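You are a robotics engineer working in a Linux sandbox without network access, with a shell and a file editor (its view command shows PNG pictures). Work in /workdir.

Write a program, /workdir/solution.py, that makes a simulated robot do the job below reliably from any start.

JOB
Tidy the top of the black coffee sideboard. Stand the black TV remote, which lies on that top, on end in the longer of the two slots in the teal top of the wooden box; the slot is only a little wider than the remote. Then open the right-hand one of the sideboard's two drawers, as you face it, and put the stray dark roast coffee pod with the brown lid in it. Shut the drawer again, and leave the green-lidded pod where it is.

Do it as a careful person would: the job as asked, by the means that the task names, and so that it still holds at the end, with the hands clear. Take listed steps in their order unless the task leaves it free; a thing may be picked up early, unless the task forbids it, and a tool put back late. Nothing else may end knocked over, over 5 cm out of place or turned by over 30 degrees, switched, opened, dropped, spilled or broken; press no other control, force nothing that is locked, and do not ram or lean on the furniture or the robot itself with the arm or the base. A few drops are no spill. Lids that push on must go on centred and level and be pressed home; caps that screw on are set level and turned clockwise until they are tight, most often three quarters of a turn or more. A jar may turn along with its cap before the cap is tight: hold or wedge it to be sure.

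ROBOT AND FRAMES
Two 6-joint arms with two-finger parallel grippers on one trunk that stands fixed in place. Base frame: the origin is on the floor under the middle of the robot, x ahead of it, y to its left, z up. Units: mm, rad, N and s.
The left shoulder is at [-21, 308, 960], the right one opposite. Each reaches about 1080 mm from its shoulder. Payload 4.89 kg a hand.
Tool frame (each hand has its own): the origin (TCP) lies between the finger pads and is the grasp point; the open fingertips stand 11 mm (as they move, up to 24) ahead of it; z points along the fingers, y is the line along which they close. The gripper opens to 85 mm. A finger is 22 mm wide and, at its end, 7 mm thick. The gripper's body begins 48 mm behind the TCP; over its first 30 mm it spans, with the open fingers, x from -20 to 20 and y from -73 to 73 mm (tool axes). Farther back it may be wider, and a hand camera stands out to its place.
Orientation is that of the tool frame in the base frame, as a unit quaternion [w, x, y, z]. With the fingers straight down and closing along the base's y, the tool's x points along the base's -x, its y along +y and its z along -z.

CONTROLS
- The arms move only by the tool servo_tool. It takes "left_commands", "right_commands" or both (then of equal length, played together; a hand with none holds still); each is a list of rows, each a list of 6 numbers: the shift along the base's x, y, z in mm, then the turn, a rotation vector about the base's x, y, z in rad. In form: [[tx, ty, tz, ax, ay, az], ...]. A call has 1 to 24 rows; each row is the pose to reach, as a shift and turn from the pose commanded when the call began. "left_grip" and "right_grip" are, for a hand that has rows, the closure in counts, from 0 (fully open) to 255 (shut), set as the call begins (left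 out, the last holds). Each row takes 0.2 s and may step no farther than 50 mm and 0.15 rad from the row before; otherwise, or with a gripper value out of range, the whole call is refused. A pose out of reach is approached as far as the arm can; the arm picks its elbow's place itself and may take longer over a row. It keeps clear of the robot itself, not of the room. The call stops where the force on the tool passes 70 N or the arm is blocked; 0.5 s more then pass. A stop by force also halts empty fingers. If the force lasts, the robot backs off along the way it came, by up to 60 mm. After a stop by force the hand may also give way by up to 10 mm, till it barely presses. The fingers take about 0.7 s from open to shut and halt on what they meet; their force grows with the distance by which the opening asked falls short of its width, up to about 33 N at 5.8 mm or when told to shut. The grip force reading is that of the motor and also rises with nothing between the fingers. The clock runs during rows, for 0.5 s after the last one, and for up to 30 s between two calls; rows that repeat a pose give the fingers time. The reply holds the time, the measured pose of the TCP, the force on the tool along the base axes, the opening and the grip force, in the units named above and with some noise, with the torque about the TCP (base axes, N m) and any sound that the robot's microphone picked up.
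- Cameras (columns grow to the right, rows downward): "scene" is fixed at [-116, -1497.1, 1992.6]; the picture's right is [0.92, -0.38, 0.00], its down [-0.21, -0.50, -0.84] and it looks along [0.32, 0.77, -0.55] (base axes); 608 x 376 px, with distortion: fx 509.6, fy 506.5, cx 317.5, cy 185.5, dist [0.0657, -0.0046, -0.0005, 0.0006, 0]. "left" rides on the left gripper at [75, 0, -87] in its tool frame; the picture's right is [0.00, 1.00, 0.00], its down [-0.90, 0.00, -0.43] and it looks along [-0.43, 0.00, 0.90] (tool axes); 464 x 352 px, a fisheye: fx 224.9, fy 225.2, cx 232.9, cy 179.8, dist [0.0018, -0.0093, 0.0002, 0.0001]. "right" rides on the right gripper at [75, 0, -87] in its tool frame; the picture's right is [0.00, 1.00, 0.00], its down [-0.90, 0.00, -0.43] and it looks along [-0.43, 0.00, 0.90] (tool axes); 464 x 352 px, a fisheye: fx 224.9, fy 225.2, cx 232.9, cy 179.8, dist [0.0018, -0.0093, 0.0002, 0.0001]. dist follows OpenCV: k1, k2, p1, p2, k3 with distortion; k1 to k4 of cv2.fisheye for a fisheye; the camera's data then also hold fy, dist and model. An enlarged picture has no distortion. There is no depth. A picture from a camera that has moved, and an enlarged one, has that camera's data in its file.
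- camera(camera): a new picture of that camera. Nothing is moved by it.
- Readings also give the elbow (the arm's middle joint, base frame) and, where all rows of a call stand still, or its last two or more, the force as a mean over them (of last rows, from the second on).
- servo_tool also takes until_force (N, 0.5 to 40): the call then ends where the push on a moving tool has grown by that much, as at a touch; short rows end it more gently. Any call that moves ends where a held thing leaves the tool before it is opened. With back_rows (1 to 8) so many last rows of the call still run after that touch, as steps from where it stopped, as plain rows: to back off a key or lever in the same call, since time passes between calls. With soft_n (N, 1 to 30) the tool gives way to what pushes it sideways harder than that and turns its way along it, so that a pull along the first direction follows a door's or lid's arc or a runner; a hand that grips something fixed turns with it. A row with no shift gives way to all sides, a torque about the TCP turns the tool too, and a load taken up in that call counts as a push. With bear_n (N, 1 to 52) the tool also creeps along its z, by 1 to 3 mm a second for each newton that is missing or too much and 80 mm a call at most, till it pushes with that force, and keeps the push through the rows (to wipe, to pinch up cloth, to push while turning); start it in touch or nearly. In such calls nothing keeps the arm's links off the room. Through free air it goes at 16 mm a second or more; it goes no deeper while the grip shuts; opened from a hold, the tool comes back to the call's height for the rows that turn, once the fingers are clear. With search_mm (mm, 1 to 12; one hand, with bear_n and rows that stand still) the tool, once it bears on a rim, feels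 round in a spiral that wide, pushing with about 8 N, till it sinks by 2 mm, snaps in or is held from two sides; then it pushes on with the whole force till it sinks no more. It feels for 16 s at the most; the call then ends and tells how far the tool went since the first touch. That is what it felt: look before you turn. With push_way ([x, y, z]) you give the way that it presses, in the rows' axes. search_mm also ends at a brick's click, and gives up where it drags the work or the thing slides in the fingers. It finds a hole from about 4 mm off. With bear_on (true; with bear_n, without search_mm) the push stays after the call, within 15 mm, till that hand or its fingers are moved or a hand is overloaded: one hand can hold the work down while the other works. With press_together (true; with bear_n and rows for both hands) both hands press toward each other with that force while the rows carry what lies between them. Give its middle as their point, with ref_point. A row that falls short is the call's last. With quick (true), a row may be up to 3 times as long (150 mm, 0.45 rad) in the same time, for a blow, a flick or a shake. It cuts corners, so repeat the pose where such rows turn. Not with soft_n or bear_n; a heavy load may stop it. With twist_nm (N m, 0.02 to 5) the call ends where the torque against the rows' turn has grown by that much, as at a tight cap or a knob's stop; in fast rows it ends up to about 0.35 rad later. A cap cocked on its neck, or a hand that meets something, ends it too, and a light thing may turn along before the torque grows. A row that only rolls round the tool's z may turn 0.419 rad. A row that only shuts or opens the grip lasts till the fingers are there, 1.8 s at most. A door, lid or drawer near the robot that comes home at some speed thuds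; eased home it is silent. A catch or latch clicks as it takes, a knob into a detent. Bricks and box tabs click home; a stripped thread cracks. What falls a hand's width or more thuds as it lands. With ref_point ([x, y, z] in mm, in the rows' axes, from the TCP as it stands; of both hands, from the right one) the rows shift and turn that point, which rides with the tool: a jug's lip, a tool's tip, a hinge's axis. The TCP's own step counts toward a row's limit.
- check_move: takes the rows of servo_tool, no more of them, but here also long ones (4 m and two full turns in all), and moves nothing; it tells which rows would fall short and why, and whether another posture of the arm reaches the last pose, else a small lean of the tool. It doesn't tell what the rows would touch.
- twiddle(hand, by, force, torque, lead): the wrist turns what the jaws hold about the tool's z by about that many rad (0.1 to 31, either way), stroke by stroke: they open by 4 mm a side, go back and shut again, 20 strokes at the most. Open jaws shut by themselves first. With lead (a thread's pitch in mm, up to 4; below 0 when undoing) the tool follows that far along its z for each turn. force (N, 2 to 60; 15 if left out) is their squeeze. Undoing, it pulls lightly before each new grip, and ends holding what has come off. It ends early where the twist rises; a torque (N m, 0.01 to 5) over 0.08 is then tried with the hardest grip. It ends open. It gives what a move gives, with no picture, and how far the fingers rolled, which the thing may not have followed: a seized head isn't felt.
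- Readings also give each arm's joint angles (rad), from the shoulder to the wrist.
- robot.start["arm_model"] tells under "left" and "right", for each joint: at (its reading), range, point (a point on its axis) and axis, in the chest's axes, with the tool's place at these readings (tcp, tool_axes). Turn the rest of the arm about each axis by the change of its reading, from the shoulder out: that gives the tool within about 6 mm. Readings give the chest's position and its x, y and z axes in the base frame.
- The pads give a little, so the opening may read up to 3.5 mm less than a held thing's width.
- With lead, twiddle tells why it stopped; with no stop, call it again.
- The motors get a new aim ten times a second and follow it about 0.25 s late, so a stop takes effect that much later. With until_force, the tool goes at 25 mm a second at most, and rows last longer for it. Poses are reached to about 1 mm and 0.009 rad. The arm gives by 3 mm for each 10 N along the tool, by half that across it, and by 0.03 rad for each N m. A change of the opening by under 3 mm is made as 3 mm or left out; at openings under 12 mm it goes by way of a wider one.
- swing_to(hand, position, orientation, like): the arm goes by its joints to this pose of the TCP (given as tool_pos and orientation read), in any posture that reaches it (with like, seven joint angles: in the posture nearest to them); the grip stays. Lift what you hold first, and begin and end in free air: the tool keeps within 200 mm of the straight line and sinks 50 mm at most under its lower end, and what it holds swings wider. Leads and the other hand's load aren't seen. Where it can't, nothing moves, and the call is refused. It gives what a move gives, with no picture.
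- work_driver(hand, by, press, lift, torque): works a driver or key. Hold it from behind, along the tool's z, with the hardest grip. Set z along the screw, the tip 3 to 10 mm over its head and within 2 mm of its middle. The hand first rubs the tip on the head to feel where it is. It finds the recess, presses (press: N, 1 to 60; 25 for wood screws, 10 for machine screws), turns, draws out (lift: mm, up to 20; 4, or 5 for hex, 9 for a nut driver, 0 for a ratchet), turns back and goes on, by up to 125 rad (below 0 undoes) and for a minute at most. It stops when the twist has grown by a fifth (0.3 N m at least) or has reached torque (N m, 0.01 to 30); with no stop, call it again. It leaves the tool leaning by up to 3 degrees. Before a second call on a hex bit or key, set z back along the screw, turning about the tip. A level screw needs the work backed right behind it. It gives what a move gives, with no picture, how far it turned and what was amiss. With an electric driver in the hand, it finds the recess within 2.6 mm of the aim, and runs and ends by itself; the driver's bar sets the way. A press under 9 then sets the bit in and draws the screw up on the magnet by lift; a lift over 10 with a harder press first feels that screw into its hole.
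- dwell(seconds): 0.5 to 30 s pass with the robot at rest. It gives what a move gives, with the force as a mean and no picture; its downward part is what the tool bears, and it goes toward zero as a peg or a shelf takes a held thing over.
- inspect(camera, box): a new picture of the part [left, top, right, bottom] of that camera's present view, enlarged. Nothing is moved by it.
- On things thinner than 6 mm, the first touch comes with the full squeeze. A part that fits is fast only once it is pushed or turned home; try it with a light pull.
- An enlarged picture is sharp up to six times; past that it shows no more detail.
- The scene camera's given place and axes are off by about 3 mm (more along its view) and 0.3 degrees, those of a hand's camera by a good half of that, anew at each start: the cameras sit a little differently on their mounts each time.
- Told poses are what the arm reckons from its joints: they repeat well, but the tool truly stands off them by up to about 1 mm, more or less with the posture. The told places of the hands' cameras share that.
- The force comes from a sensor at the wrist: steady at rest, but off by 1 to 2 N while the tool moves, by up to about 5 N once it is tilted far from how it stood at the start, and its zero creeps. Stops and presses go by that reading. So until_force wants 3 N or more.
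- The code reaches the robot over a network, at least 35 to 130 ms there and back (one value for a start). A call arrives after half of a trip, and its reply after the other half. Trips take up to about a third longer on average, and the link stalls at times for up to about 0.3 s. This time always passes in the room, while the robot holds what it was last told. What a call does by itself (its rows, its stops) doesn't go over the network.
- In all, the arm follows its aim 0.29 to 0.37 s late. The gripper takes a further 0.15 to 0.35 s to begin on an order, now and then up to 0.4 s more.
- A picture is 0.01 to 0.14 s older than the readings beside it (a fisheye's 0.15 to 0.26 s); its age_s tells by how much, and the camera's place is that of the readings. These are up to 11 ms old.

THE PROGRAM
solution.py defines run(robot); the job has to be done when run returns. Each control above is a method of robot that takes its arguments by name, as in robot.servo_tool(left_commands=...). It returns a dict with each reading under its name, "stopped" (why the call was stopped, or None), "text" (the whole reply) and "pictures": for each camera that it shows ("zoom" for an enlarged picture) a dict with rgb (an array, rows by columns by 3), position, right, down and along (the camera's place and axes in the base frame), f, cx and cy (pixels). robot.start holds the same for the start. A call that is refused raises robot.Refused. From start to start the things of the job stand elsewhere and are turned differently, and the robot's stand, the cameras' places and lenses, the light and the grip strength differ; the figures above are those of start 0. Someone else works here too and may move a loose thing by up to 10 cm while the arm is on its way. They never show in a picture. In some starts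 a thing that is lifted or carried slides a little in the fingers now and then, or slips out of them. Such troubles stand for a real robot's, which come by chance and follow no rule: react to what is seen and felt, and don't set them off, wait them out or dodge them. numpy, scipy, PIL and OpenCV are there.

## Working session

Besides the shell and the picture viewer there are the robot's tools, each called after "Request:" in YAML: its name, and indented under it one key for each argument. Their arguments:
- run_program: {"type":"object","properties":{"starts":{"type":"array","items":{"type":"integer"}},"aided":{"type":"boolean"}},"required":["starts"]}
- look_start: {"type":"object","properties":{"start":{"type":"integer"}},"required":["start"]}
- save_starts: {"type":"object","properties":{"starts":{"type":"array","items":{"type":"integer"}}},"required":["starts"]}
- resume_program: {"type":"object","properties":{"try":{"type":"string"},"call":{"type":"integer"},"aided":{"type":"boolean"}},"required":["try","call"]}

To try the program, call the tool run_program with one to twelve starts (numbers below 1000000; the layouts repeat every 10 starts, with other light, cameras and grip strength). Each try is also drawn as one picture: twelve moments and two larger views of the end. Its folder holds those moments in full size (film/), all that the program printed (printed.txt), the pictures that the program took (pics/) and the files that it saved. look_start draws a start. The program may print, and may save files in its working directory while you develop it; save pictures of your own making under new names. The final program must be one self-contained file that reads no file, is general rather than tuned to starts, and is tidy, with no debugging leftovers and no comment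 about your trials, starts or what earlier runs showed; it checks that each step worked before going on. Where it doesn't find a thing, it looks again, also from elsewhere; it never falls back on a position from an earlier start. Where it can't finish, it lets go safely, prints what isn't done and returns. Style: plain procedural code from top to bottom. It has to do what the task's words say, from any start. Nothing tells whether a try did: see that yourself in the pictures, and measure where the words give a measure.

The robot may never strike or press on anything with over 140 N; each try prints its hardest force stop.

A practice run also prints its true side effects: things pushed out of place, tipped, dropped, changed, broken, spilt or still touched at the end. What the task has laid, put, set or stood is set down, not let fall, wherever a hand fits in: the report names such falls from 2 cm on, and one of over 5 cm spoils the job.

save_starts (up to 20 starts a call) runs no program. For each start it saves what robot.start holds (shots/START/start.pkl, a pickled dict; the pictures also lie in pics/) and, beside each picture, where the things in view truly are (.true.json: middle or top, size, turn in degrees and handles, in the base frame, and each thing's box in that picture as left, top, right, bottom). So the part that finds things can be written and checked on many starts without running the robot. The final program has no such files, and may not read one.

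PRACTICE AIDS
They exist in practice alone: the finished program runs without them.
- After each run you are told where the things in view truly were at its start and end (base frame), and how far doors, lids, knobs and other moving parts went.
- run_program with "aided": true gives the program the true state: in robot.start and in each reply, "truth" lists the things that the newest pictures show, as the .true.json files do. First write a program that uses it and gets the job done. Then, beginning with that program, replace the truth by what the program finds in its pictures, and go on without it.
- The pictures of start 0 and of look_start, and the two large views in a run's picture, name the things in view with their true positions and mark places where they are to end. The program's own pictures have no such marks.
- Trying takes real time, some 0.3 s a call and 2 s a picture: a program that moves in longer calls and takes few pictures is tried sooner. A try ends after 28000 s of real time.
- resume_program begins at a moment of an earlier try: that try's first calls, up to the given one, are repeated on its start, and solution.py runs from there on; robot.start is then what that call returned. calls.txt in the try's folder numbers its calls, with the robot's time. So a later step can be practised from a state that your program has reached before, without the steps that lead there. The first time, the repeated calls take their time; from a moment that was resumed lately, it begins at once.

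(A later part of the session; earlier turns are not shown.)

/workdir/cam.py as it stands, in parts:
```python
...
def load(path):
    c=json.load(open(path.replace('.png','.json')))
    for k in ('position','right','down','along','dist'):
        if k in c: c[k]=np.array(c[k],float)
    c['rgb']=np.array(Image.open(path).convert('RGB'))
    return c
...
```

Request:
run_program:
  starts: [0,1,3,4,5,6,7,8,9,12]
  aided: true

```text
start 0: the program ran to its end; ended at 131 s after 88 calls; force stops 0; side effects: none; picture: runs/006_start0/film.png
truly, at the start (base frame, mm): tv remote middle [861.0, -319.0, 928.0], turned -23.0 degrees; coffee pod drawer middle [645.0, -120.0, 802.0], slid to 0.0 (shut 0.0, open 288.0); dark roast coffee pod middle [534.0, -159.0, 941.0], turned -82.0 degrees; cup size dial middle [575.0, -72.0, 1137.0], turned to 0.0 degrees (shut 0.0, open 100.0); brew button middle [588.0, 15.0, 1114.0], slid to -0.0 (shut 0.0, open 2.0); shape sorter middle [630.0, -310.0, 958.0], turned 90.0 degrees; brewer lid middle [683.0, -30.0, 1200.0], turned to -0.0 degrees (shut 0.0, open 80.0); pod coffee brewer middle [710.0, 32.0, 1050.0], turned -90.0 degrees; brewer water tank middle [765.0, 115.0, 1042.0], turned -90.0 degrees; frother button middle [570.0, 310.0, 941.0], slid to -0.0 (shut 0.0, open 2.0)
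truly, at the end (base frame, mm): tv remote middle [639.0, -261.0, 1012.0], turned 90.0 degrees; coffee pod drawer middle [645.0, -120.0, 802.0], slid to 0.0 (shut 0.0, open 288.0); dark roast coffee pod middle [565.0, -120.0, 792.0], turned 73.0 degrees; volume down button middle [629.0, -261.0, 1027.0], slid to -0.0 (shut 0.0, open 2.0); volume up button middle [629.0, -261.0, 997.0], slid to -0.0 (shut 0.0, open 2.0); brew button middle [588.0, 15.0, 1114.0], slid to -0.0 (shut 0.0, open 2.0); remote power button middle [629.0, -261.0, 957.0], slid to -0.0 (shut 0.0, open 2.0); shape sorter middle [630.0, -310.0, 958.0], turned 90.0 degrees; brewer lid middle [683.0, -30.0, 1200.0], turned to -0.0 degrees (shut 0.0, open 80.0); frother button middle [570.0, 310.0, 941.0], slid to -0.0 (shut 0.0, open 2.0); milk frother base middle [630.0, 310.0, 943.0], turned -90.0 degrees; pod coffee brewer middle [710.0, 32.0, 1050.0], turned -90.0 degrees; brewer water tank middle [765.0, 115.0, 1042.0], turned -90.0 degrees; decaf coffee pod middle [570.0, 470.0, 941.0], turned -90.0 degrees
truly, parts that move: coffee pod drawer slides from 0 (shut) to 288 (open) mm: 0 at the start, 0 to 205.3 on the way, 0 at the end; cup size dial turns from 0 (shut) to 100 (open) degrees: 0 at the start, 0 to 0 on the way, 0 at the end; brew button slides from 0 (shut) to 2 (open) mm: -0 at the start, -0 to -0 on the way, -0 at the end; brewer lid turns from 0 (shut) to 80 (open) degrees: -0 at the start, -0 to -0 on the way, -0 at the end; frother button slides from 0 (shut) to 2 (open) mm: -0 at the start, -0 to -0 on the way, -0 at the end; volume up button slides from 0 (shut) to 2 (open) mm: -0 at the start, -0 to -0 on the way, -0 at the end; volume down button slides from 0 (shut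) to 2 (open) mm: -0 at the start, -0 to -0 on the way, -0 at the end; remote power button slides from 0 (shut) to 2 (open) mm: -0 at the start, -0 to -0 on the way, -0 at the end

start 1: the program ran to its end; ended at 128 s after 88 calls; force stops 0; side effects: none; picture: runs/006_start1/film.png
truly, at the start (base frame, mm): tv remote middle [820.0, -315.0, 928.0], turned -132.0 degrees; coffee pod drawer middle [645.0, -120.0, 802.0], slid to 0.0 (shut 0.0, open 288.0); dark roast coffee pod middle [550.0, -157.0, 941.0], turned 59.0 degrees; brew button middle [588.0, 15.0, 1114.0], slid to -0.0 (shut 0.0, open 2.0); cup size dial middle [575.0, -72.0, 1137.0], turned to 0.0 degrees (shut 0.0, open 100.0); brewer lid middle [683.0, -30.0, 1200.0], turned to -0.0 degrees (shut 0.0, open 80.0); shape sorter middle [630.0, -310.0, 958.0], turned 90.0 degrees; pod coffee brewer middle [710.0, 32.0, 1050.0], turned -90.0 degrees; brewer water tank middle [765.0, 115.0, 1042.0], turned -90.0 degrees; frother button middle [570.0, 310.0, 941.0], slid to -0.0 (shut 0.0, open 2.0)
truly, at the end (base frame, mm): tv remote middle [629.0, -260.0, 1012.0], turned -90.0 degrees; coffee pod drawer middle [645.0, -120.0, 802.0], slid to 0.0 (shut 0.0, open 288.0); dark roast coffee pod middle [564.0, -120.0, 792.0], turned 134.0 degrees; remote power button middle [620.0, -260.0, 1067.0], slid to -0.0 (shut 0.0, open 2.0); volume up button middle [620.0, -260.0, 1027.0], slid to -0.0 (shut 0.0, open 2.0); cup size dial middle [575.0, -72.0, 1137.0], turned to 0.0 degrees (shut 0.0, open 100.0); volume down button middle [620.0, -260.0, 997.0], slid to -0.0 (shut 0.0, open 2.0); brew button middle [588.0, 15.0, 1114.0], slid to -0.0 (shut 0.0, open 2.0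); shape sorter middle [630.0, -310.0, 958.0], turned 90.0 degrees; brewer lid middle [683.0, -30.0, 1200.0], turned to -0.0 degrees (shut 0.0, open 80.0); frother button middle [570.0, 310.0, 941.0], slid to -0.0 (shut 0.0, open 2.0); milk frother base middle [630.0, 310.0, 943.0], turned -90.0 degrees; pod coffee brewer middle [710.0, 32.0, 1050.0], turned -90.0 degrees; brewer water tank middle [765.0, 115.0, 1042.0], turned -90.0 degrees; decaf coffee pod middle [570.0, 470.0, 941.0], turned -90.0 degrees
truly, parts that move: coffee pod drawer slides from 0 (shut) to 288 (open) mm: 0 at the start, 0 to 204.6 on the way, 0 at the end; brew button slides from 0 (shut) to 2 (open) mm: -0 at the start, -0 to -0 on the way, -0 at the end; cup size dial turns from 0 (shut) to 100 (open) degrees: 0 at the start, 0 to 0 on the way, 0 at the end; brewer lid turns from 0 (shut) to 80 (open) degrees: -0 at the start, -0 to -0 on the way, -0 at the end; frother button slides from 0 (shut) to 2 (open) mm: -0 at the start, -0 to -0 on the way, -0 at the end; volume down button slides from 0 (shut) to 2 (open) mm: -0 at the start, -0 to -0 on the way, -0 at the end; volume up button slides from 0 (shut) to 2 (open) mm: -0 at the start, -0 to -0 on the way, -0 at the end; remote power button slides from 0 (shut) to 2 (open) mm: -0 at the start, -0 to -0 on the way, -0 at the end

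start 3: the program ran to its end; ended at 132 s after 89 calls; force stops 0; side effects: none; picture: runs/006_start3/film.png
truly, at the start (base frame, mm): tv remote middle [831.0, -317.0, 928.0], turned -176.0 degrees; coffee pod drawer middle [645.0, -120.0, 802.0], slid to 0.0 (shut 0.0, open 288.0); dark roast coffee pod middle [550.0, -200.0, 941.0], turned -90.0 degrees; cup size dial middle [575.0, -72.0, 1137.0], turned to 0.0 degrees (shut 0.0, open 100.0); brew button middle [588.0, 15.0, 1114.0], slid to -0.0 (shut 0.0, open 2.0); shape sorter middle [630.0, -310.0, 958.0], turned 90.0 degrees; brewer lid middle [683.0, -30.0, 1200.0], turned to -0.0 degrees (shut 0.0, open 80.0); pod coffee brewer middle [710.0, 32.0, 1050.0], turned -90.0 degrees; brewer water tank middle [765.0, 115.0, 1042.0], turned -90.0 degrees; frother button middle [570.0, 310.0, 941.0], slid to -0.0 (shut 0.0, open 2.0)
truly, at the end (base frame, mm): tv remote middle [635.0, -261.0, 1012.0], turned -90.0 degrees; coffee pod drawer middle [645.0, -120.0, 802.0], slid to 0.0 (shut 0.0, open 288.0); dark roast coffee pod middle [565.0, -119.0, 792.0], turned 93.0 degrees; remote power button middle [625.0, -261.0, 1067.0], slid to -0.0 (shut 0.0, open 2.0); volume up button middle [625.0, -261.0, 1027.0], slid to -0.0 (shut 0.0, open 2.0); volume down button middle [625.0, -261.0, 997.0], slid to -0.0 (shut 0.0, open 2.0); brew button middle [588.0, 15.0, 1114.0], slid to -0.0 (shut 0.0, open 2.0); shape sorter middle [630.0, -310.0, 958.0], turned 90.0 degrees; brewer lid middle [683.0, -30.0, 1200.0], turned to -0.0 degrees (shut 0.0, open 80.0); frother button middle [570.0, 310.0, 941.0], slid to -0.0 (shut 0.0, open 2.0); milk frother base middle [630.0, 310.0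, 943.0], turned -90.0 degrees; pod coffee brewer middle [710.0, 32.0, 1050.0], turned -90.0 degrees; brewer water tank middle [765.0, 115.0, 1042.0], turned -90.0 degrees; decaf coffee pod middle [570.0, 470.0, 941.0], turned -90.0 degrees
truly, parts that move: coffee pod drawer slides from 0 (shut) to 288 (open) mm: 0 at the start, 0 to 204.8 on the way, 0 at the end; cup size dial turns from 0 (shut) to 100 (open) degrees: 0 at the start, 0 to 0 on the way, 0 at the end; brew button slides from 0 (shut) to 2 (open) mm: -0 at the start, -0 to -0 on the way, -0 at the end; brewer lid turns from 0 (shut) to 80 (open) degrees: -0 at the start, -0 to -0 on the way, -0 at the end; frother button slides from 0 (shut) to 2 (open) mm: -0 at the start, -0 to -0 on the way, -0 at the end; volume down button slides from 0 (shut) to 2 (open) mm: -0 at the start, -0 to -0 on the way, -0 at the end; volume up button slides from 0 (shut) to 2 (open) mm: -0 at the start, -0 to -0 on the way, -0 at the end; remote power button slides from 0 (shut) to 2 (open) mm: -0 at the start, -0 to -0 on the way, -0 at the end

start 4: the program ran to its end; ended at 137 s after 88 calls; force stops 0; side effects: none; picture: runs/006_start4/film.png
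truly, at the start (base frame, mm): tv remote middle [804.0, -231.0, 928.0], turned 133.0 degrees; coffee pod drawer middle [645.0, -120.0, 802.0], slid to 0.0 (shut 0.0, open 288.0); dark roast coffee pod middle [565.0, -161.0, 941.0], turned 59.0 degrees; brew button middle [588.0, 15.0, 1114.0], slid to -0.0 (shut 0.0, open 2.0); cup size dial middle [575.0, -72.0, 1137.0], turned to 0.0 degrees (shut 0.0, open 100.0); brewer lid middle [683.0, -30.0, 1200.0], turned to -0.0 degrees (shut 0.0, open 80.0); shape sorter middle [630.0, -310.0, 958.0], turned 90.0 degrees; pod coffee brewer middle [710.0, 32.0, 1050.0], turned -90.0 degrees; remote power button middle [764.0, -268.0, 938.0], slid to -0.0 (shut 0.0, open 2.0); brewer water tank middle [765.0, 115.0, 1042.0], turned -90.0 degrees; frother button middle [570.0, 310.0, 941.0], slid to -0.0 (shut 0.0, open 2.0)
truly, at the end (base frame, mm): tv remote middle [631.0, -262.0, 1012.0], turned -90.0 degrees; coffee pod drawer middle [645.0, -120.0, 802.0], slid to 0.0 (shut 0.0, open 288.0); dark roast coffee pod middle [565.0, -120.0, 792.0], turned 144.0 degrees; remote power button middle [622.0, -262.0, 1067.0], slid to -0.0 (shut 0.0, open 2.0); volume up button middle [622.0, -262.0, 1027.0], slid to -0.0 (shut 0.0, open 2.0); cup size dial middle [575.0, -72.0, 1137.0], turned to 0.0 degrees (shut 0.0, open 100.0); volume down button middle [622.0, -262.0, 997.0], slid to -0.0 (shut 0.0, open 2.0); brew button middle [588.0, 15.0, 1114.0], slid to -0.0 (shut 0.0, open 2.0); shape sorter middle [630.0, -310.0, 958.0], turned 90.0 degrees; brewer lid middle [683.0, -30.0, 1200.0], turned to -0.0 degrees (shut 0.0, open 80.0); frother button middle [570.0, 310.0, 941.0], slid to -0.0 (shut 0.0, open 2.0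); milk frother base middle [630.0, 310.0, 943.0], turned -90.0 degrees; pod coffee brewer middle [710.0, 32.0, 1050.0], turned -90.0 degrees; brewer water tank middle [765.0, 115.0, 1042.0], turned -90.0 degrees; decaf coffee pod middle [570.0, 470.0, 941.0], turned -90.0 degrees
truly, parts that move: coffee pod drawer slides from 0 (shut) to 288 (open) mm: 0 at the start, 0 to 204.6 on the way, 0 at the end; brew button slides from 0 (shut) to 2 (open) mm: -0 at the start, -0 to -0 on the way, -0 at the end; cup size dial turns from 0 (shut) to 100 (open) degrees: 0 at the start, 0 to 0 on the way, 0 at the end; brewer lid turns from 0 (shut) to 80 (open) degrees: -0 at the start, -0 to -0 on the way, -0 at the end; remote power button slides from 0 (shut) to 2 (open) mm: -0 at the start, -0 to -0 on the way, -0 at the end; frother button slides from 0 (shut) to 2 (open) mm: -0 at the start, -0 to -0 on the way, -0 at the end; volume up button slides from 0 (shut) to 2 (open) mm: -0 at the start, -0 to -0 on the way, -0 at the end; volume down button slides from 0 (shut) to 2 (open) mm: -0 at the start, -0 to -0 on the way, -0 at the end

start 5: the program ran to its end; ended at 134 s after 89 calls; force stops 0; side effects: none; picture: runs/006_start5/film.png
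truly, at the start (base frame, mm): tv remote middle [799.0, -231.0, 928.0], turned 54.0 degrees; coffee pod drawer middle [645.0, -120.0, 802.0], slid to 0.0 (shut 0.0, open 288.0); dark roast coffee pod middle [550.0, -200.0, 941.0], turned -90.0 degrees; brew button middle [588.0, 15.0, 1114.0], slid to -0.0 (shut 0.0, open 2.0); cup size dial middle [575.0, -72.0, 1137.0], turned to 0.0 degrees (shut 0.0, open 100.0); brewer lid middle [683.0, -30.0, 1200.0], turned to -0.0 degrees (shut 0.0, open 80.0); pod coffee brewer middle [710.0, 32.0, 1050.0], turned -90.0 degrees; brewer water tank middle [765.0, 115.0, 1042.0], turned -90.0 degrees; shape sorter middle [630.0, -310.0, 958.0], turned 90.0 degrees; frother button middle [570.0, 310.0, 941.0], slid to -0.0 (shut 0.0, open 2.0); milk frother base middle [630.0, 310.0, 943.0], turned -90.0 degrees
truly, at the end (base frame, mm): tv remote middle [634.0, -261.0, 1012.0], turned -90.0 degrees; coffee pod drawer middle [645.0, -120.0, 802.0], slid to -0.0 (shut 0.0, open 288.0); dark roast coffee pod middle [564.0, -120.0, 792.0], turned 95.0 degrees; remote power button middle [624.0, -261.0, 1067.0], slid to -0.0 (shut 0.0, open 2.0); volume up button middle [624.0, -261.0, 1027.0], slid to -0.0 (shut 0.0, open 2.0); cup size dial middle [575.0, -72.0, 1137.0], turned to 0.0 degrees (shut 0.0, open 100.0); volume down button middle [624.0, -261.0, 997.0], slid to -0.0 (shut 0.0, open 2.0); brew button middle [588.0, 15.0, 1114.0], slid to -0.0 (shut 0.0, open 2.0); shape sorter middle [630.0, -310.0, 958.0], turned 90.0 degrees; brewer lid middle [683.0, -30.0, 1200.0], turned to -0.0 degrees (shut 0.0, open 80.0); frother button middle [570.0, 310.0, 941.0], slid to -0.0 (shut 0.0, open 2.0); milk frother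 base middle [630.0, 310.0, 943.0], turned -90.0 degrees; pod coffee brewer middle [710.0, 32.0, 1050.0], turned -90.0 degrees; brewer water tank middle [765.0, 115.0, 1042.0], turned -90.0 degrees; decaf coffee pod middle [570.0, 470.0, 941.0], turned -90.0 degrees
truly, parts that move: coffee pod drawer slides from 0 (shut) to 288 (open) mm: 0 at the start, 0 to 205.7 on the way, -0 at the end; brew button slides from 0 (shut) to 2 (open) mm: -0 at the start, -0 to -0 on the way, -0 at the end; cup size dial turns from 0 (shut) to 100 (open) degrees: 0 at the start, 0 to 0 on the way, 0 at the end; brewer lid turns from 0 (shut) to 80 (open) degrees: -0 at the start, -0 to -0 on the way, -0 at the end; frother button slides from 0 (shut) to 2 (open) mm: -0 at the start, -0 to -0 on the way, -0 at the end; remote power button slides from 0 (shut) to 2 (open) mm: -0 at the start, -0 to -0 on the way, -0 at the end; volume up button slides from 0 (shut) to 2 (open) mm: -0 at the start, -0 to -0 on the way, -0 at the end; volume down button slides from 0 (shut) to 2 (open) mm: -0 at the start, -0 to -0 on the way, -0 at the end

start 6: the program ran to its end; ended at 128 s after 88 calls; force stops 0; side effects: none; picture: runs/006_start6/film.png
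truly, at the start (base frame, mm): tv remote middle [823.0, -243.0, 928.0], turned -70.0 degrees; long sorter hole top [630.0, -261.0, 926.0], turned 90.0 degrees; coffee pod drawer middle [645.0, -120.0, 802.0], slid to 0.0 (shut 0.0, open 288.0); dark roast coffee pod middle [572.0, -165.0, 941.0], turned -117.0 degrees; cup size dial middle [575.0, -72.0, 1137.0], turned to 0.0 degrees (shut 0.0, open 100.0); brew button middle [588.0, 15.0, 1114.0], slid to -0.0 (shut 0.0, open 2.0); brewer lid middle [683.0, -30.0, 1200.0], turned to -0.0 degrees (shut 0.0, open 80.0); shape sorter middle [630.0, -310.0, 958.0], turned 90.0 degrees; pod coffee brewer middle [710.0, 32.0, 1050.0], turned -90.0 degrees; brewer water tank middle [765.0, 115.0, 1042.0], turned -90.0 degrees
truly, at the end (base frame, mm): tv remote middle [630.0, -262.0, 1012.0], turned -90.0 degrees; long sorter hole top [630.0, -261.0, 926.0], turned 90.0 degrees; coffee pod drawer middle [645.0, -120.0, 802.0], slid to 0.0 (shut 0.0, open 288.0); dark roast coffee pod middle [565.0, -120.0, 792.0], turned -42.0 degrees; remote power button middle [620.0, -262.0, 1067.0], slid to -0.0 (shut 0.0, open 2.0); volume up button middle [620.0, -262.0, 1027.0], slid to -0.0 (shut 0.0, open 2.0); cup size dial middle [575.0, -72.0, 1137.0], turned to 0.0 degrees (shut 0.0, open 100.0); volume down button middle [620.0, -262.0, 997.0], slid to -0.0 (shut 0.0, open 2.0); brew button middle [588.0, 15.0, 1114.0], slid to -0.0 (shut 0.0, open 2.0); shape sorter middle [630.0, -310.0, 958.0], turned 90.0 degrees; brewer lid middle [683.0, -30.0, 1200.0], turned to -0.0 degrees (shut 0.0, open 80.0); frother button middle [570.0, 310.0, 941.0], slid to -0.0 (shut 0.0, open 2.0); milk frother base middle [630.0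, 310.0, 943.0], turned -90.0 degrees; pod coffee brewer middle [710.0, 32.0, 1050.0], turned -90.0 degrees; brewer water tank middle [765.0, 115.0, 1042.0], turned -90.0 degrees; decaf coffee pod middle [570.0, 470.0, 941.0], turned -90.0 degrees
truly, parts that move: coffee pod drawer slides from 0 (shut) to 288 (open) mm: 0 at the start, 0 to 205.3 on the way, 0 at the end; cup size dial turns from 0 (shut) to 100 (open) degrees: 0 at the start, 0 to 0 on the way, 0 at the end; brew button slides from 0 (shut) to 2 (open) mm: -0 at the start, -0 to -0 on the way, -0 at the end; brewer lid turns from 0 (shut) to 80 (open) degrees: -0 at the start, -0 to -0 on the way, -0 at the end; frother button slides from 0 (shut) to 2 (open) mm: -0 at the start, -0 to -0 on the way, -0 at the end; volume down button slides from 0 (shut) to 2 (open) mm: -0 at the start, -0 to -0 on the way, -0 at the end; volume up button slides from 0 (shut) to 2 (open) mm: -0 at the start, -0 to -0 on the way, -0 at the end; remote power button slides from 0 (shut) to 2 (open) mm: -0 at the start, -0 to -0 on the way, -0 at the end

start 7: the program ran to its end; ended at 124 s after 87 calls; force stops 0; side effects: none; picture: runs/006_start7/film.png
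truly, at the start (base frame, mm): tv remote middle [808.0, -303.0, 928.0], turned 27.0 degrees; coffee pod drawer middle [645.0, -120.0, 802.0], slid to 0.0 (shut 0.0, open 288.0); dark roast coffee pod middle [526.0, -173.0, 941.0], turned -89.0 degrees; brew button middle [588.0, 15.0, 1114.0], slid to -0.0 (shut 0.0, open 2.0); cup size dial middle [575.0, -72.0, 1137.0], turned to 0.0 degrees (shut 0.0, open 100.0); brewer lid middle [683.0, -30.0, 1200.0], turned to -0.0 degrees (shut 0.0, open 80.0); shape sorter middle [630.0, -310.0, 958.0], turned 90.0 degrees; pod coffee brewer middle [710.0, 32.0, 1050.0], turned -90.0 degrees; brewer water tank middle [765.0, 115.0, 1042.0], turned -90.0 degrees; remote power button middle [783.0, -254.0, 938.0], slid to -0.0 (shut 0.0, open 2.0); volume up button middle [801.0, -290.0, 938.0], slid to -0.0 (shut 0.0, open 2.0); volume down button middle [815.0, -316.0, 938.0], slid to -0.0 (shut 0.0, open 2.0); frother button middle [570.0, 310.0, 941.0], slid to -0.0 (shut 0.0, open 2.0); milk frother base middle [630.0, 310.0, 943.0], turned -90.0 degrees
truly, at the end (base frame, mm): tv remote middle [630.0, -261.0, 1012.0], turned -90.0 degrees; coffee pod drawer middle [645.0, -120.0, 802.0], slid to -0.0 (shut 0.0, open 288.0); dark roast coffee pod middle [565.0, -120.0, 792.0], turned -98.0 degrees; remote power button middle [620.0, -261.0, 1067.0], slid to -0.0 (shut 0.0, open 2.0); volume up button middle [620.0, -261.0, 1027.0], slid to -0.0 (shut 0.0, open 2.0); cup size dial middle [575.0, -72.0, 1137.0], turned to 0.0 degrees (shut 0.0, open 100.0); volume down button middle [620.0, -261.0, 997.0], slid to -0.0 (shut 0.0, open 2.0); brew button middle [588.0, 15.0, 1114.0], slid to -0.0 (shut 0.0, open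 2.0); shape sorter middle [630.0, -310.0, 958.0], turned 90.0 degrees; brewer lid middle [683.0, -30.0, 1200.0], turned to -0.0 degrees (shut 0.0, open 80.0); frother button middle [570.0, 310.0, 941.0], slid to -0.0 (shut 0.0, open 2.0); milk frother base middle [630.0, 310.0, 943.0], turned -90.0 degrees; pod coffee brewer middle [710.0, 32.0, 1050.0], turned -90.0 degrees; brewer water tank middle [765.0, 115.0, 1042.0], turned -90.0 degrees; decaf coffee pod middle [570.0, 470.0, 941.0], turned -90.0 degrees
truly, parts that move: coffee pod drawer slides from 0 (shut) to 288 (open) mm: 0 at the start, 0 to 204.6 on the way, -0 at the end; brew button slides from 0 (shut) to 2 (open) mm: -0 at the start, -0 to -0 on the way, -0 at the end; cup size dial turns from 0 (shut) to 100 (open) degrees: 0 at the start, 0 to 0 on the way, 0 at the end; brewer lid turns from 0 (shut) to 80 (open) degrees: -0 at the start, -0 to -0 on the way, -0 at the end; remote power button slides from 0 (shut) to 2 (open) mm: -0 at the start, -0 to -0 on the way, -0 at the end; volume up button slides from 0 (shut) to 2 (open) mm: -0 at the start, -0 to -0 on the way, -0 at the end; volume down button slides from 0 (shut) to 2 (open) mm: -0 at the start, -0 to -0 on the way, -0 at the end; frother button slides from 0 (shut) to 2 (open) mm: -0 at the start, -0 to -0 on the way, -0 at the end

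start 8: the program ran to its end; ended at 133 s after 86 calls; force stops 0; side effects: none; picture: runs/006_start8/film.png
truly, at the start (base frame, mm): tv remote middle [845.0, -256.0, 928.0], turned 60.0 degrees; coffee pod drawer middle [645.0, -120.0, 802.0], slid to 0.0 (shut 0.0, open 288.0); dark roast coffee pod middle [579.0, -150.0, 941.0], turned 95.0 degrees; brew button middle [588.0, 15.0, 1114.0], slid to -0.0 (shut 0.0, open 2.0); shape sorter middle [630.0, -310.0, 958.0], turned 90.0 degrees; brewer lid middle [683.0, -30.0, 1200.0], turned to -0.0 degrees (shut 0.0, open 80.0); pod coffee brewer middle [710.0, 32.0, 1050.0], turned -90.0 degrees; brewer water tank middle [765.0, 115.0, 1042.0], turned -90.0 degrees; frother button middle [570.0, 310.0, 941.0], slid to -0.0 (shut 0.0, open 2.0); milk frother base middle [630.0, 310.0, 943.0], turned -90.0 degrees; remote power button middle [797.0, -228.0, 938.0], slid to -0.0 (shut 0.0, open 2.0); volume up button middle [832.0, -248.0, 938.0], slid to -0.0 (shut 0.0, open 2.0); volume down button middle [858.0, -264.0, 938.0], slid to -0.0 (shut 0.0, open 2.0); tea drawer middle [645.0, 300.0, 802.0], slid to 0.0 (shut 0.0, open 288.0); decaf coffee pod middle [570.0, 470.0, 941.0], turned -90.0 degrees
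truly, at the end (base frame, mm): tv remote middle [844.0, -255.0, 928.0], turned 56.0 degrees; coffee pod drawer middle [645.0, -120.0, 802.0], slid to 0.0 (shut 0.0, open 288.0); dark roast coffee pod middle [565.0, -120.0, 792.0], turned -162.0 degrees; cup size dial middle [575.0, -72.0, 1137.0], turned to 0.0 degrees (shut 0.0, open 100.0); brew button middle [588.0, 15.0, 1114.0], slid to -0.0 (shut 0.0, open 2.0); shape sorter middle [630.0, -310.0, 958.0], turned 90.0 degrees; brewer lid middle [683.0, -30.0, 1200.0], turned to -0.0 degrees (shut 0.0, open 80.0); frother button middle [570.0, 310.0, 941.0], slid to -0.0 (shut 0.0, open 2.0); milk frother base middle [630.0, 310.0, 943.0], turned -90.0 degrees; pod coffee brewer middle [710.0, 32.0, 1050.0], turned -90.0 degrees; brewer water tank middle [765.0, 115.0, 1042.0], turned -90.0 degrees; remote power button middle [798.0, -225.0, 938.0], slid to -0.0 (shut 0.0, open 2.0); decaf coffee pod middle [570.0, 470.0, 941.0], turned -90.0 degrees; volume up button middle [831.0, -247.0, 938.0], slid to -0.0 (shut 0.0, open 2.0)
truly, parts that move: coffee pod drawer slides from 0 (shut) to 288 (open) mm: 0 at the start, 0 to 205 on the way, 0 at the end; brew button slides from 0 (shut) to 2 (open) mm: -0 at the start, -0 to -0 on the way, -0 at the end; brewer lid turns from 0 (shut) to 80 (open) degrees: -0 at the start, -0 to -0 on the way, -0 at the end; frother button slides from 0 (shut) to 2 (open) mm: -0 at the start, -0 to -0 on the way, -0 at the end; remote power button slides from 0 (shut) to 2 (open) mm: -0 at the start, -0 to -0 on the way, -0 at the end; volume up button slides from 0 (shut) to 2 (open) mm: -0 at the start, -0 to -0 on the way, -0 at the end; volume down button slides from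 0 (shut) to 2 (open) mm: -0 at the start, -0 to -0 on the way, -0 at the end; tea drawer slides from 0 (shut) to 288 (open) mm: 0 at the start, 0 to 0 on the way, 0 at the end

start 9: the program ran to its end; ended at 132 s after 88 calls; force stops 0; side effects: none; picture: runs/006_start9/film.png
truly, at the start (base frame, mm): tv remote middle [824.0, -239.0, 928.0], turned -12.0 degrees; coffee pod drawer middle [645.0, -120.0, 802.0], slid to 0.0 (shut 0.0, open 288.0); dark roast coffee pod middle [535.0, -159.0, 941.0], turned 43.0 degrees; brew button middle [588.0, 15.0, 1114.0], slid to -0.0 (shut 0.0, open 2.0); cup size dial middle [575.0, -72.0, 1137.0], turned to 0.0 degrees (shut 0.0, open 100.0); brewer lid middle [683.0, -30.0, 1200.0], turned to -0.0 degrees (shut 0.0, open 80.0); pod coffee brewer middle [710.0, 32.0, 1050.0], turned -90.0 degrees; shape sorter middle [630.0, -310.0, 958.0], turned 90.0 degrees; brewer water tank middle [765.0, 115.0, 1042.0], turned -90.0 degrees; frother button middle [570.0, 310.0, 941.0], slid to -0.0 (shut 0.0, open 2.0); milk frother base middle [630.0, 310.0, 943.0], turned -90.0 degrees
truly, at the end (base frame, mm): tv remote middle [634.0, -259.0, 1012.0], turned -92.0 degrees; coffee pod drawer middle [645.0, -120.0, 802.0], slid to 0.0 (shut 0.0, open 288.0); dark roast coffee pod middle [566.0, -120.0, 792.0], turned -161.0 degrees; remote power button middle [625.0, -259.0, 1067.0], slid to -0.0 (shut 0.0, open 2.0); volume up button middle [625.0, -259.0, 1027.0], slid to -0.0 (shut 0.0, open 2.0); cup size dial middle [575.0, -72.0, 1137.0], turned to 0.0 degrees (shut 0.0, open 100.0); volume down button middle [625.0, -259.0, 997.0], slid to -0.0 (shut 0.0, open 2.0); brew button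 middle [588.0, 15.0, 1114.0], slid to -0.0 (shut 0.0, open 2.0); shape sorter middle [630.0, -310.0, 958.0], turned 90.0 degrees; brewer lid middle [683.0, -30.0, 1200.0], turned to -0.0 degrees (shut 0.0, open 80.0); frother button middle [570.0, 310.0, 941.0], slid to -0.0 (shut 0.0, open 2.0); milk frother base middle [630.0, 310.0, 943.0], turned -90.0 degrees; pod coffee brewer middle [710.0, 32.0, 1050.0], turned -90.0 degrees; brewer water tank middle [765.0, 115.0, 1042.0], turned -90.0 degrees; decaf coffee pod middle [570.0, 470.0, 941.0], turned -90.0 degrees
truly, parts that move: coffee pod drawer slides from 0 (shut) to 288 (open) mm: 0 at the start, 0 to 204.8 on the way, 0 at the end; brew button slides from 0 (shut) to 2 (open) mm: -0 at the start, -0 to -0 on the way, -0 at the end; cup size dial turns from 0 (shut) to 100 (open) degrees: 0 at the start, 0 to 0 on the way, 0 at the end; brewer lid turns from 0 (shut) to 80 (open) degrees: -0 at the start, -0 to -0 on the way, -0 at the end; frother button slides from 0 (shut) to 2 (open) mm: -0 at the start, -0 to -0 on the way, -0 at the end; volume down button slides from 0 (shut) to 2 (open) mm: -0 at the start, -0 to -0 on the way, -0 at the end; volume up button slides from 0 (shut) to 2 (open) mm: -0 at the start, -0 to -0 on the way, -0 at the end; remote power button slides from 0 (shut) to 2 (open) mm: -0 at the start, -0 to -0 on the way, -0 at the end

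start 12: the program ran to its end; ended at 138 s after 89 calls; force stops 0; side effects: none; picture: runs/006_start12/film.png
truly, at the start (base frame, mm): tv remote middle [848.0, -202.0, 928.0], turned 109.0 degrees; coffee pod drawer middle [645.0, -120.0, 802.0], slid to 0.0 (shut 0.0, open 288.0); dark roast coffee pod middle [547.0, -162.0, 941.0], turned 154.0 degrees; cup size dial middle [575.0, -72.0, 1137.0], turned to 0.0 degrees (shut 0.0, open 100.0); brew button middle [588.0, 15.0, 1114.0], slid to -0.0 (shut 0.0, open 2.0); brewer lid middle [683.0, -30.0, 1200.0], turned to -0.0 degrees (shut 0.0, open 80.0); shape sorter middle [630.0, -310.0, 958.0], turned 90.0 degrees; pod coffee brewer middle [710.0, 32.0, 1050.0], turned -90.0 degrees; brewer water tank middle [765.0, 115.0, 1042.0], turned -90.0 degrees; frother button middle [570.0, 310.0, 941.0], slid to -0.0 (shut 0.0, open 2.0)
truly, at the end (base frame, mm): tv remote middle [631.0, -261.0, 1012.0], turned -91.0 degrees; coffee pod drawer middle [645.0, -120.0, 802.0], slid to -0.0 (shut 0.0, open 288.0); dark roast coffee pod middle [565.0, -120.0, 792.0], turned -146.0 degrees; remote power button middle [621.0, -261.0, 1067.0], slid to -0.0 (shut 0.0, open 2.0); volume up button middle [622.0, -261.0, 1027.0], slid to -0.0 (shut 0.0, open 2.0); cup size dial middle [575.0, -72.0, 1137.0], turned to 0.0 degrees (shut 0.0, open 100.0); volume down button middle [622.0, -261.0, 997.0], slid to -0.0 (shut 0.0, open 2.0); brew button middle [588.0, 15.0, 1114.0], slid to -0.0 (shut 0.0, open 2.0); shape sorter middle [630.0, -310.0, 958.0], turned 90.0 degrees; brewer lid middle [683.0, -30.0, 1200.0], turned to -0.0 degrees (shut 0.0, open 80.0); frother button middle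 [570.0, 310.0, 941.0], slid to -0.0 (shut 0.0, open 2.0); milk frother base middle [630.0, 310.0, 943.0], turned -90.0 degrees; pod coffee brewer middle [710.0, 32.0, 1050.0], turned -90.0 degrees; brewer water tank middle [765.0, 115.0, 1042.0], turned -90.0 degrees; decaf coffee pod middle [570.0, 470.0, 941.0], turned -90.0 degrees
truly, parts that move: coffee pod drawer slides from 0 (shut) to 288 (open) mm: 0 at the start, 0 to 205 on the way, -0 at the end; cup size dial turns from 0 (shut) to 100 (open) degrees: 0 at the start, 0 to 0 on the way, 0 at the end; brew button slides from 0 (shut) to 2 (open) mm: -0 at the start, -0 to -0 on the way, -0 at the end; brewer lid turns from 0 (shut) to 80 (open) degrees: -0 at the start, -0 to -0 on the way, -0 at the end; frother button slides from 0 (shut) to 2 (open) mm: -0 at the start, -0 to -0 on the way, -0 at the end; remote power button slides from 0 (shut) to 2 (open) mm: -0 at the start, -0 to -0 on the way, -0 at the end; volume up button slides from 0 (shut) to 2 (open) mm: -0 at the start, -0 to -0 on the way, -0 at the end; volume down button slides from 0 (shut) to 2 (open) mm: -0 at the start, -0 to -0 on the way, -0 at the end
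```

```bash
cd /workdir; cut -c1-200 runs/006_start8/out.txt | head -14; for s in 0 1 3 4 5 6 7 9 12; do echo "== $s"; grep -E "^(plan|grip|held[0-4]|seated|pod plan|pod grip|podheld[02]|podset|\[|knob)|heard" runs/006_start$s/out.txt | sed -E 's/^(held.|seated|podheld.|podset) \[[^]]*\] /\1 /; s/ in tool//; s/ t [0-9.]+$//; s/np.float64//; s/\[0.30.*//' | tr '\n' ';' | tr -s ' ' | cut -c1-700; echo; done
```

```text
remote1 [845.0, -256.0, 928.0] 60.0 0 in tool [-65.   4. 172.] open 85.1 t 9.3
plan 29.2 150.0 0 35 [ 815. -238.  944.] 90
remote2 [845.0, -256.0, 928.0] 60.0 0 in tool [ 35.  -0. 116.] open 70.4 t 17.6
remote3 [845.0, -256.0, 928.0] 60.0 0 in tool [35. -0. 46.] open 70.4 t 19.0
grip 46.0 37.8 [-0.8, -0.8, 0.5]
held0 [845.0, -256.0, 929.0] 60.0 0 in tool [35.  0. 15.] open 46.0 t 23.1
  go [ 815. -238. 1054.] [150.   0.] err [ 0.6 -0.2 -1.8] F [-0.3, -0.5, 0.0] True ['stopped in row 4 (right hand): the held thing left the tool;']
held1 [844.0, -255.0, 928.0] 56.0 0 in tool [ 33.  -0. 124.] open 18.9 t 24.8
held2 [844.0, -255.0, 928.0] 56.0 0 in tool [-103.   -1.  127.] open 0.0 t 31.7
held3 [844.0, -255.0, 928.0] 56.0 0 in tool [ 15.   5. 258.] open 0.0 t 34.0
held4 [844.0, -255.0, 928.0] 56.0 0 in tool [208.   7. 230.] open 0.0 t 36.2
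LOST
lost [844.0, -255.0, 928.0] 56.0 0 in tool [-64.   6. 173.] open 85.1 t 43.2
knob 29.7 36.6
== 0
plan 24.8 -113.0 0 35 [ 847. -351. 944.] -90;grip 46.0 32.6 [-0.4, 0.4, -0.5];held0 -23.0 0 [35. -0. 15.] open 46.0;held1 -23.0 0 [34. -0. 15.] open 46.0;held2 90.0 4 [35. -0. 18.] open 46.0;held3 90.0 49 [34. -0. 18.] open 46.0;held4 90.0 94 [35. -0. 19.] open 46.0;seated 90.0 94 [35. -0. 19.] open 46.0;knob 29.6 33.2;[9.4, -1.1, 1.3];[10.0, 1.3, 1.7] 29.6 [0.298, -0.001, 0.955, 0.002];pod plan 23.4 10 20 ((12.411481889095626), 165);pod grip 48.4 31.3 [-0.1, 0.3, 1.3];podheld0 -82.0 0 [ 7. -0. 23.] open 48.4;podheld2 74.0 0 [ 7. 0. 23.] open 48.4;podset 73.0 0 [ 8. -0. 23.] open 48.4;knob 29.6;[-10.0, -0.2, 2.8];[-0.7, 1.5, 1.2];

== 1
plan 34.7 -42.0 0 35 [ 846. -338. 944.] 90;grip 46.1 31.9 [-0.1, 0.2, 0.5];held0 -132.0 0 [35. 0. 16.] open 46.1;held1 -133.0 0 [35. 0. 16.] open 46.1;held2 -90.0 0 [35. 1. 16.] open 46.1;held3 -90.0 45 [36. 1. 16.] open 46.1;held4 -90.0 90 [36. 0. 15.] open 46.1;seated -90.0 90 [36. 1. 15.] open 46.1;knob 29.4 31.8;[11.1, -2.2, 1.5];[10.8, 0.9, 0.4] 29.4 [0.3, -0.001, 0.954, 0.004];pod plan 14.8 90 20 ((11.71148188909558), 165);pod grip 47.4 18.5 [0.8, 0.7, 0.9];podheld0 59.0 0 [ 7. 1. 23.] open 47.4;podheld2 134.0 0 [ 6. 0. 24.] open 47.4;podset 134.0 0 [ 7. 1. 23.] open 47.4;knob 29.4;[-10.6, -3.8, 4.7];[-4.1, -3.5, 1.0];

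== 3
plan 34.7 -86.0 0 35 [ 833. -352. 944.] 90;grip 45.9 22.6 [-0.5, -0.1, 1.2];held0 -176.0 0 [35. -0. 15.] open 45.9;held1 -175.0 0 [35. -1. 15.] open 45.9;held2 -89.0 2 [34. -0. 17.] open 45.9;held3 -90.0 48 [34. -0. 17.] open 45.9;held4 -90.0 92 [33. 0. 18.] open 45.9;seated -90.0 92 [34. -0. 17.] open 45.9;knob 29.6 22.4;[13.4, 0.5, 2.9];[13.1, -0.2, 2.5] 29.6 ;pod plan 21.5 -20 10 ((14.051929699384175), 165);pod grip 46.2 17.7 [-0.8, 0.4, 0.6];podheld0 -90.0 0 [ 4. -0. 24.] open 46.2;podheld2 94.0 3 [ 3. -1. 22.] open 46.2;podset 94.0 2 [ 3. -1. 22.] open 46.2;knob 29.6;[-14.0, -1.8, 4.3];[-1.1, 1.4, 2.5];

== 4
plan 34.7 -137.0 0 35 [ 778. -255. 944.] 90;grip 46.0 43.0 [0.4, 0.0, 1.1];held0 133.0 0 [35. 0. 15.] open 46.0;held1 133.0 1 [36. 0. 16.] open 46.0;held2 -90.0 0 [35. 0. 15.] open 46.0;held3 -90.0 45 [35. -0. 15.] open 46.0;held4 -90.0 91 [42. -0. 16.] open 46.0;seated -90.0 91 [41. 0. 16.] open 46.0;knob 29.6 43.8;[11.4, 2.2, -0.5];[12.1, 2.8, -0.2] 29.6 ;pod plan 11.0 80 10 ((14.051929699384175), 165);pod grip 48.3 40.8 [-0.3, 0.0, 1.5];podheld0 59.0 0 [ 3. 0. 24.] open 48.3;podheld2 145.0 1 [ 4. 0. 24.] open 48.3;podset 145.0 1 [ 2. 0. 24.] open 48.3;knob 29.6;[-13.7, 1.7, 0.0];[-2.6, 2.1, -0.5];

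== 5
plan 34.7 144.0 0 35 [ 771. -210. 944.] 90;grip 46.1 29.4 [0.1, 0.4, 0.3];held0 54.0 0 [34. -0. 14.] open 46.1;held1 54.0 0 [34. -0. 14.] open 46.1;held2 -90.0 2 [35. -0. 17.] open 46.1;held3 -90.0 47 [35. 0. 16.] open 46.1;held4 -90.0 92 [40. 0. 17.] open 46.1;seated -90.0 92 [41. -0. 16.] open 46.1;knob 29.5 29.3;[16.7, 4.7, -3.3];[17.0, 4.0, -3.1] 29.5 ;pod plan 21.5 -20 10 ((14.051929699384175), 165);pod grip 46.8 17.4 [0.5, 0.3, -0.1];podheld0 -90.0 0 [ 3. -0. 23.] open 46.8;podheld2 95.0 0 [ 3. -0. 23.] open 46.8;podset 95.0 0 [ 3. 0. 23.] open 46.8;knob 29.5;[-11.3, 0.3, -1.8];[-0.3, 2.3, -2.1];

== 6
plan 23.3 20.0 0 35 [ 856. -231. 944.] 90;grip 46.3 28.6 [-0.4, 0.0, 1.0];held0 -69.0 0 [35. 1. 15.] open 46.3;held1 -69.0 1 [35. 0. 15.] open 46.3;held2 -89.0 0 [35. 1. 15.] open 46.3;held3 -89.0 44 [35. 0. 15.] open 46.3;held4 -90.0 90 [35. 1. 15.] open 46.1;seated -90.0 90 [35. 0. 16.] open 46.1;knob 29.5 28.8;[13.8, -3.5, 1.3];[14.5, -4.4, 2.4] 29.5 ;pod plan 14.7 90 10 ((14.051929699384175), 165);pod grip 48.0 16.7 [-0.2, -0.1, 0.3];podheld0 -117.0 0 [ 3. 1. 24.] open 48.0;podheld2 -42.0 1 [ 4. -1. 24.] open 48.0;podset -42.0 0 [ 3. -0. 24.] open 48.0;knob 29.5;[-17.5, -0.5, 3.2];[-4.7, 0.2, 2.0];

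== 7
plan 34.7 117.0 0 35 [ 792. -272. 944.] 90;grip 46.0 23.6 [-0.7, -0.1, 1.2];held0 27.0 0 [35. 0. 14.] open 46.0;held1 27.0 1 [35. -0. 15.] open 46.0;held2 -90.0 0 [35. 0. 15.] open 46.0;held3 -90.0 45 [35. -0. 15.] open 46.0;held4 -90.0 90 [35. -0. 15.] open 46.0;seated -90.0 90 [35. 0. 14.] open 46.0;knob 29.7 24.0;[19.4, 0.3, 0.8];[18.8, -1.7, 4.2] 29.7 ;pod plan 20.9 10 0 ((14.132096331752024), 0);pod grip 48.0 18.4 [-0.4, 0.0, 2.9];podheld0 -89.0 0 [-1. -0. 25.] open 48.0;podheld2 -99.0 0 [-1. 0. 25.] open 48.0;podset -98.0 0 [-0. 0. 25.] open 48.0;knob 29.7;[-17.1, -0.9, 4.0];[-3.0, -0.9, 0.1];

== 9
plan 34.7 78.0 0 35 [ 831. -205. 944.] 90;grip 46.1 40.2 [-0.2, 0.4, 0.2];held0 -12.0 0 [35. -0. 15.] open 46.1;held1 -11.0 0 [34. -0. 16.] open 46.1;held2 -90.0 2 [35. -1. 17.] open 46.1;held3 -90.0 47 [35. 0. 16.] open 46.1;held4 -90.0 91 [35. -0. 17.] open 46.1;seated -92.0 90 [ 98. -11. 20.] open 0.0;knob 29.6 40.2;[11.7, -1.0, -0.5];[12.7, 0.1, -0.8] 29.6 ;pod plan 22.4 10 20 ((11.911481889095626), 165);pod grip 46.8 19.6 [0.1, -0.5, 2.6];podheld0 43.0 0 [ 8. -0. 23.] open 46.8;podheld2 -161.0 0 [ 7. -0. 23.] open 46.8;podset -161.0 0 [ 8. 0. 23.] open 46.8;knob 29.6;[-11.9, -3.7, 1.0];[-2.0, -2.0, -0.5];

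== 12
plan 30.4 -161.0 -10 35 [ 813. -214. 945.] 90;grip 46.1 21.9 [0.6, 0.4, -0.1];held0 109.0 0 [34. 0. 23.] open 46.1;held1 109.0 1 [34. -0. 23.] open 46.1;held2 -90.0 1 [34. -0. 23.] open 46.1;held3 -90.0 45 [33. -0. 24.] open 46.1;held4 -91.0 91 [33. -0. 24.] open 46.1;seated -91.0 91 [33. 1. 24.] open 46.1;knob 29.5 21.9;[9.3, -2.2, 1.9];[9.8, -0.4, 3.0] 29.5 [0.299, -0.001, 0.954, 0.001];pod plan 13.2 -60 -10 ((19.72724332045889), 0);pod grip 46.8 20.5 [-0.1, -0.5, 0.7];podheld0 154.0 0 [-3. -0. 24.] open 46.8;podheld2 -146.0 0 [-3. -0. 24.] open 46.8;podset -146.0 0 [-4. 0. 24.] open 46.8;knob 29.5;[-8.5, -1.3, 3.2];[-0.1, 0.4, 2.7];
```

```bash
cd /workdir; sed -n 10,14p runs/006_start9/out.txt | cut -c1-220; grep -h "^pod[12]" runs/006_start*/out.txt | cut -d' ' -f1-5 | paste - - ; grep -h heard runs/006_start*/out.txt | cut -c1-150
cat > dev.py <<'E'
import pickle,glob,numpy as np,cv2
from PIL import Image
np.set_printoptions(precision=1,suppress=True,linewidth=200)
def logs(pat):
    for f in sorted(glob.glob(f'runs/{pat}/log.pkl')):
        yield f.split('/')[1],pickle.load(open(f,'rb'))
def things(l):
    t=l['truth']
    return t if isinstance(t,list) else (t or {}).get('things',[])
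def thing(l,n):
    for t in things(l):
        if t['name']==n: return t
def sheet(ims,n,out='pics/a.png',g=1):
    h=max(i.shape[0] for i in ims); w=max(i.shape[1] for i in ims)
    im=np.zeros((h*((len(ims)+n-1)//n),w*n,3),np.uint8)
    for k,i in enumerate(ims): im[k//n*h:k//n*h+i.shape[0],k%n*w:k%n*w+i.shape[1]]=i if i.ndim==3 else i[...,None]
    Image.fromarray((255*(im/255)**g).astype(np.uint8)).save(out)
E
python3 - <<'E'
from dev import *
a=[];b=[];c=[]
for n,L in logs('006_*'):
    D={l['tag']:l for l in L}
    a.append(D['remote1']['pic']['rgb'][60:270,130:340]); b.append(D['held4z']['pic']['rgb'][130:440,127:337]); c.append(D['pod1']['pic']['rgb'][60:270,130:340])
sheet(a[:5]+c[:5]+a[5:]+c[5:],5,'pics/a.png'); sheet(b,10,'pics/b.png')
E
```

```text
held4 [631.0, -261.0, 1102.0] -90.0 91 in tool [35. -0. 17.] open 46.1 t 31.8
  go [ 614. -261. 1057.] [ 0. 90.] err [-0.1  0.6 51.9] F [1.0, -1.2, 0.0] True ['stopped in row 7 (right hand): the force on the tool changed']
  go [ 614. -261. 1037.] [ 0. 90.] err [-0.4  1.2 75.3] F [0.4, -0.5, 2.4] True ['stopped in row 1 (right hand): the force on the tool changed']
seated [634.0, -271.0, 1014.0] -92.0 90 in tool [ 98. -11.  20.] open 0.0 t 35.2
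stood [634.0, -259.0, 1012.0] -92.0 90 in tool [99.  2. 80.] open 70.0 t 39.9
pod1 [534.0, -159.0, 941.0] -82.0	pod2 [534.0, -159.0, 941.0] -82.0
pod1 [550.0, -157.0, 941.0] 59.0	pod2 [550.0, -157.0, 941.0] 59.0
pod1 [547.0, -162.0, 941.0] 154.0	pod2 [547.0, -162.0, 941.0] 154.0
pod1 [550.0, -200.0, 941.0] -90.0	pod2 [550.0, -200.0, 941.0] -90.0
pod1 [565.0, -161.0, 941.0] 59.0	pod2 [565.0, -161.0, 941.0] 59.0
pod1 [550.0, -200.0, 941.0] -90.0	pod2 [550.0, -200.0, 941.0] -90.0
pod1 [572.0, -165.0, 941.0] -117.0	pod2 [572.0, -165.0, 941.0] -117.0
pod1 [526.0, -173.0, 941.0] -89.0	pod2 [526.0, -173.0, 941.0] -89.0
pod1 [579.0, -150.0, 941.0] 95.0	pod2 [579.0, -150.0, 941.0] 95.0
pod1 [535.0, -159.0, 941.0] 43.0	pod2 [535.0, -159.0, 941.0] 43.0
```

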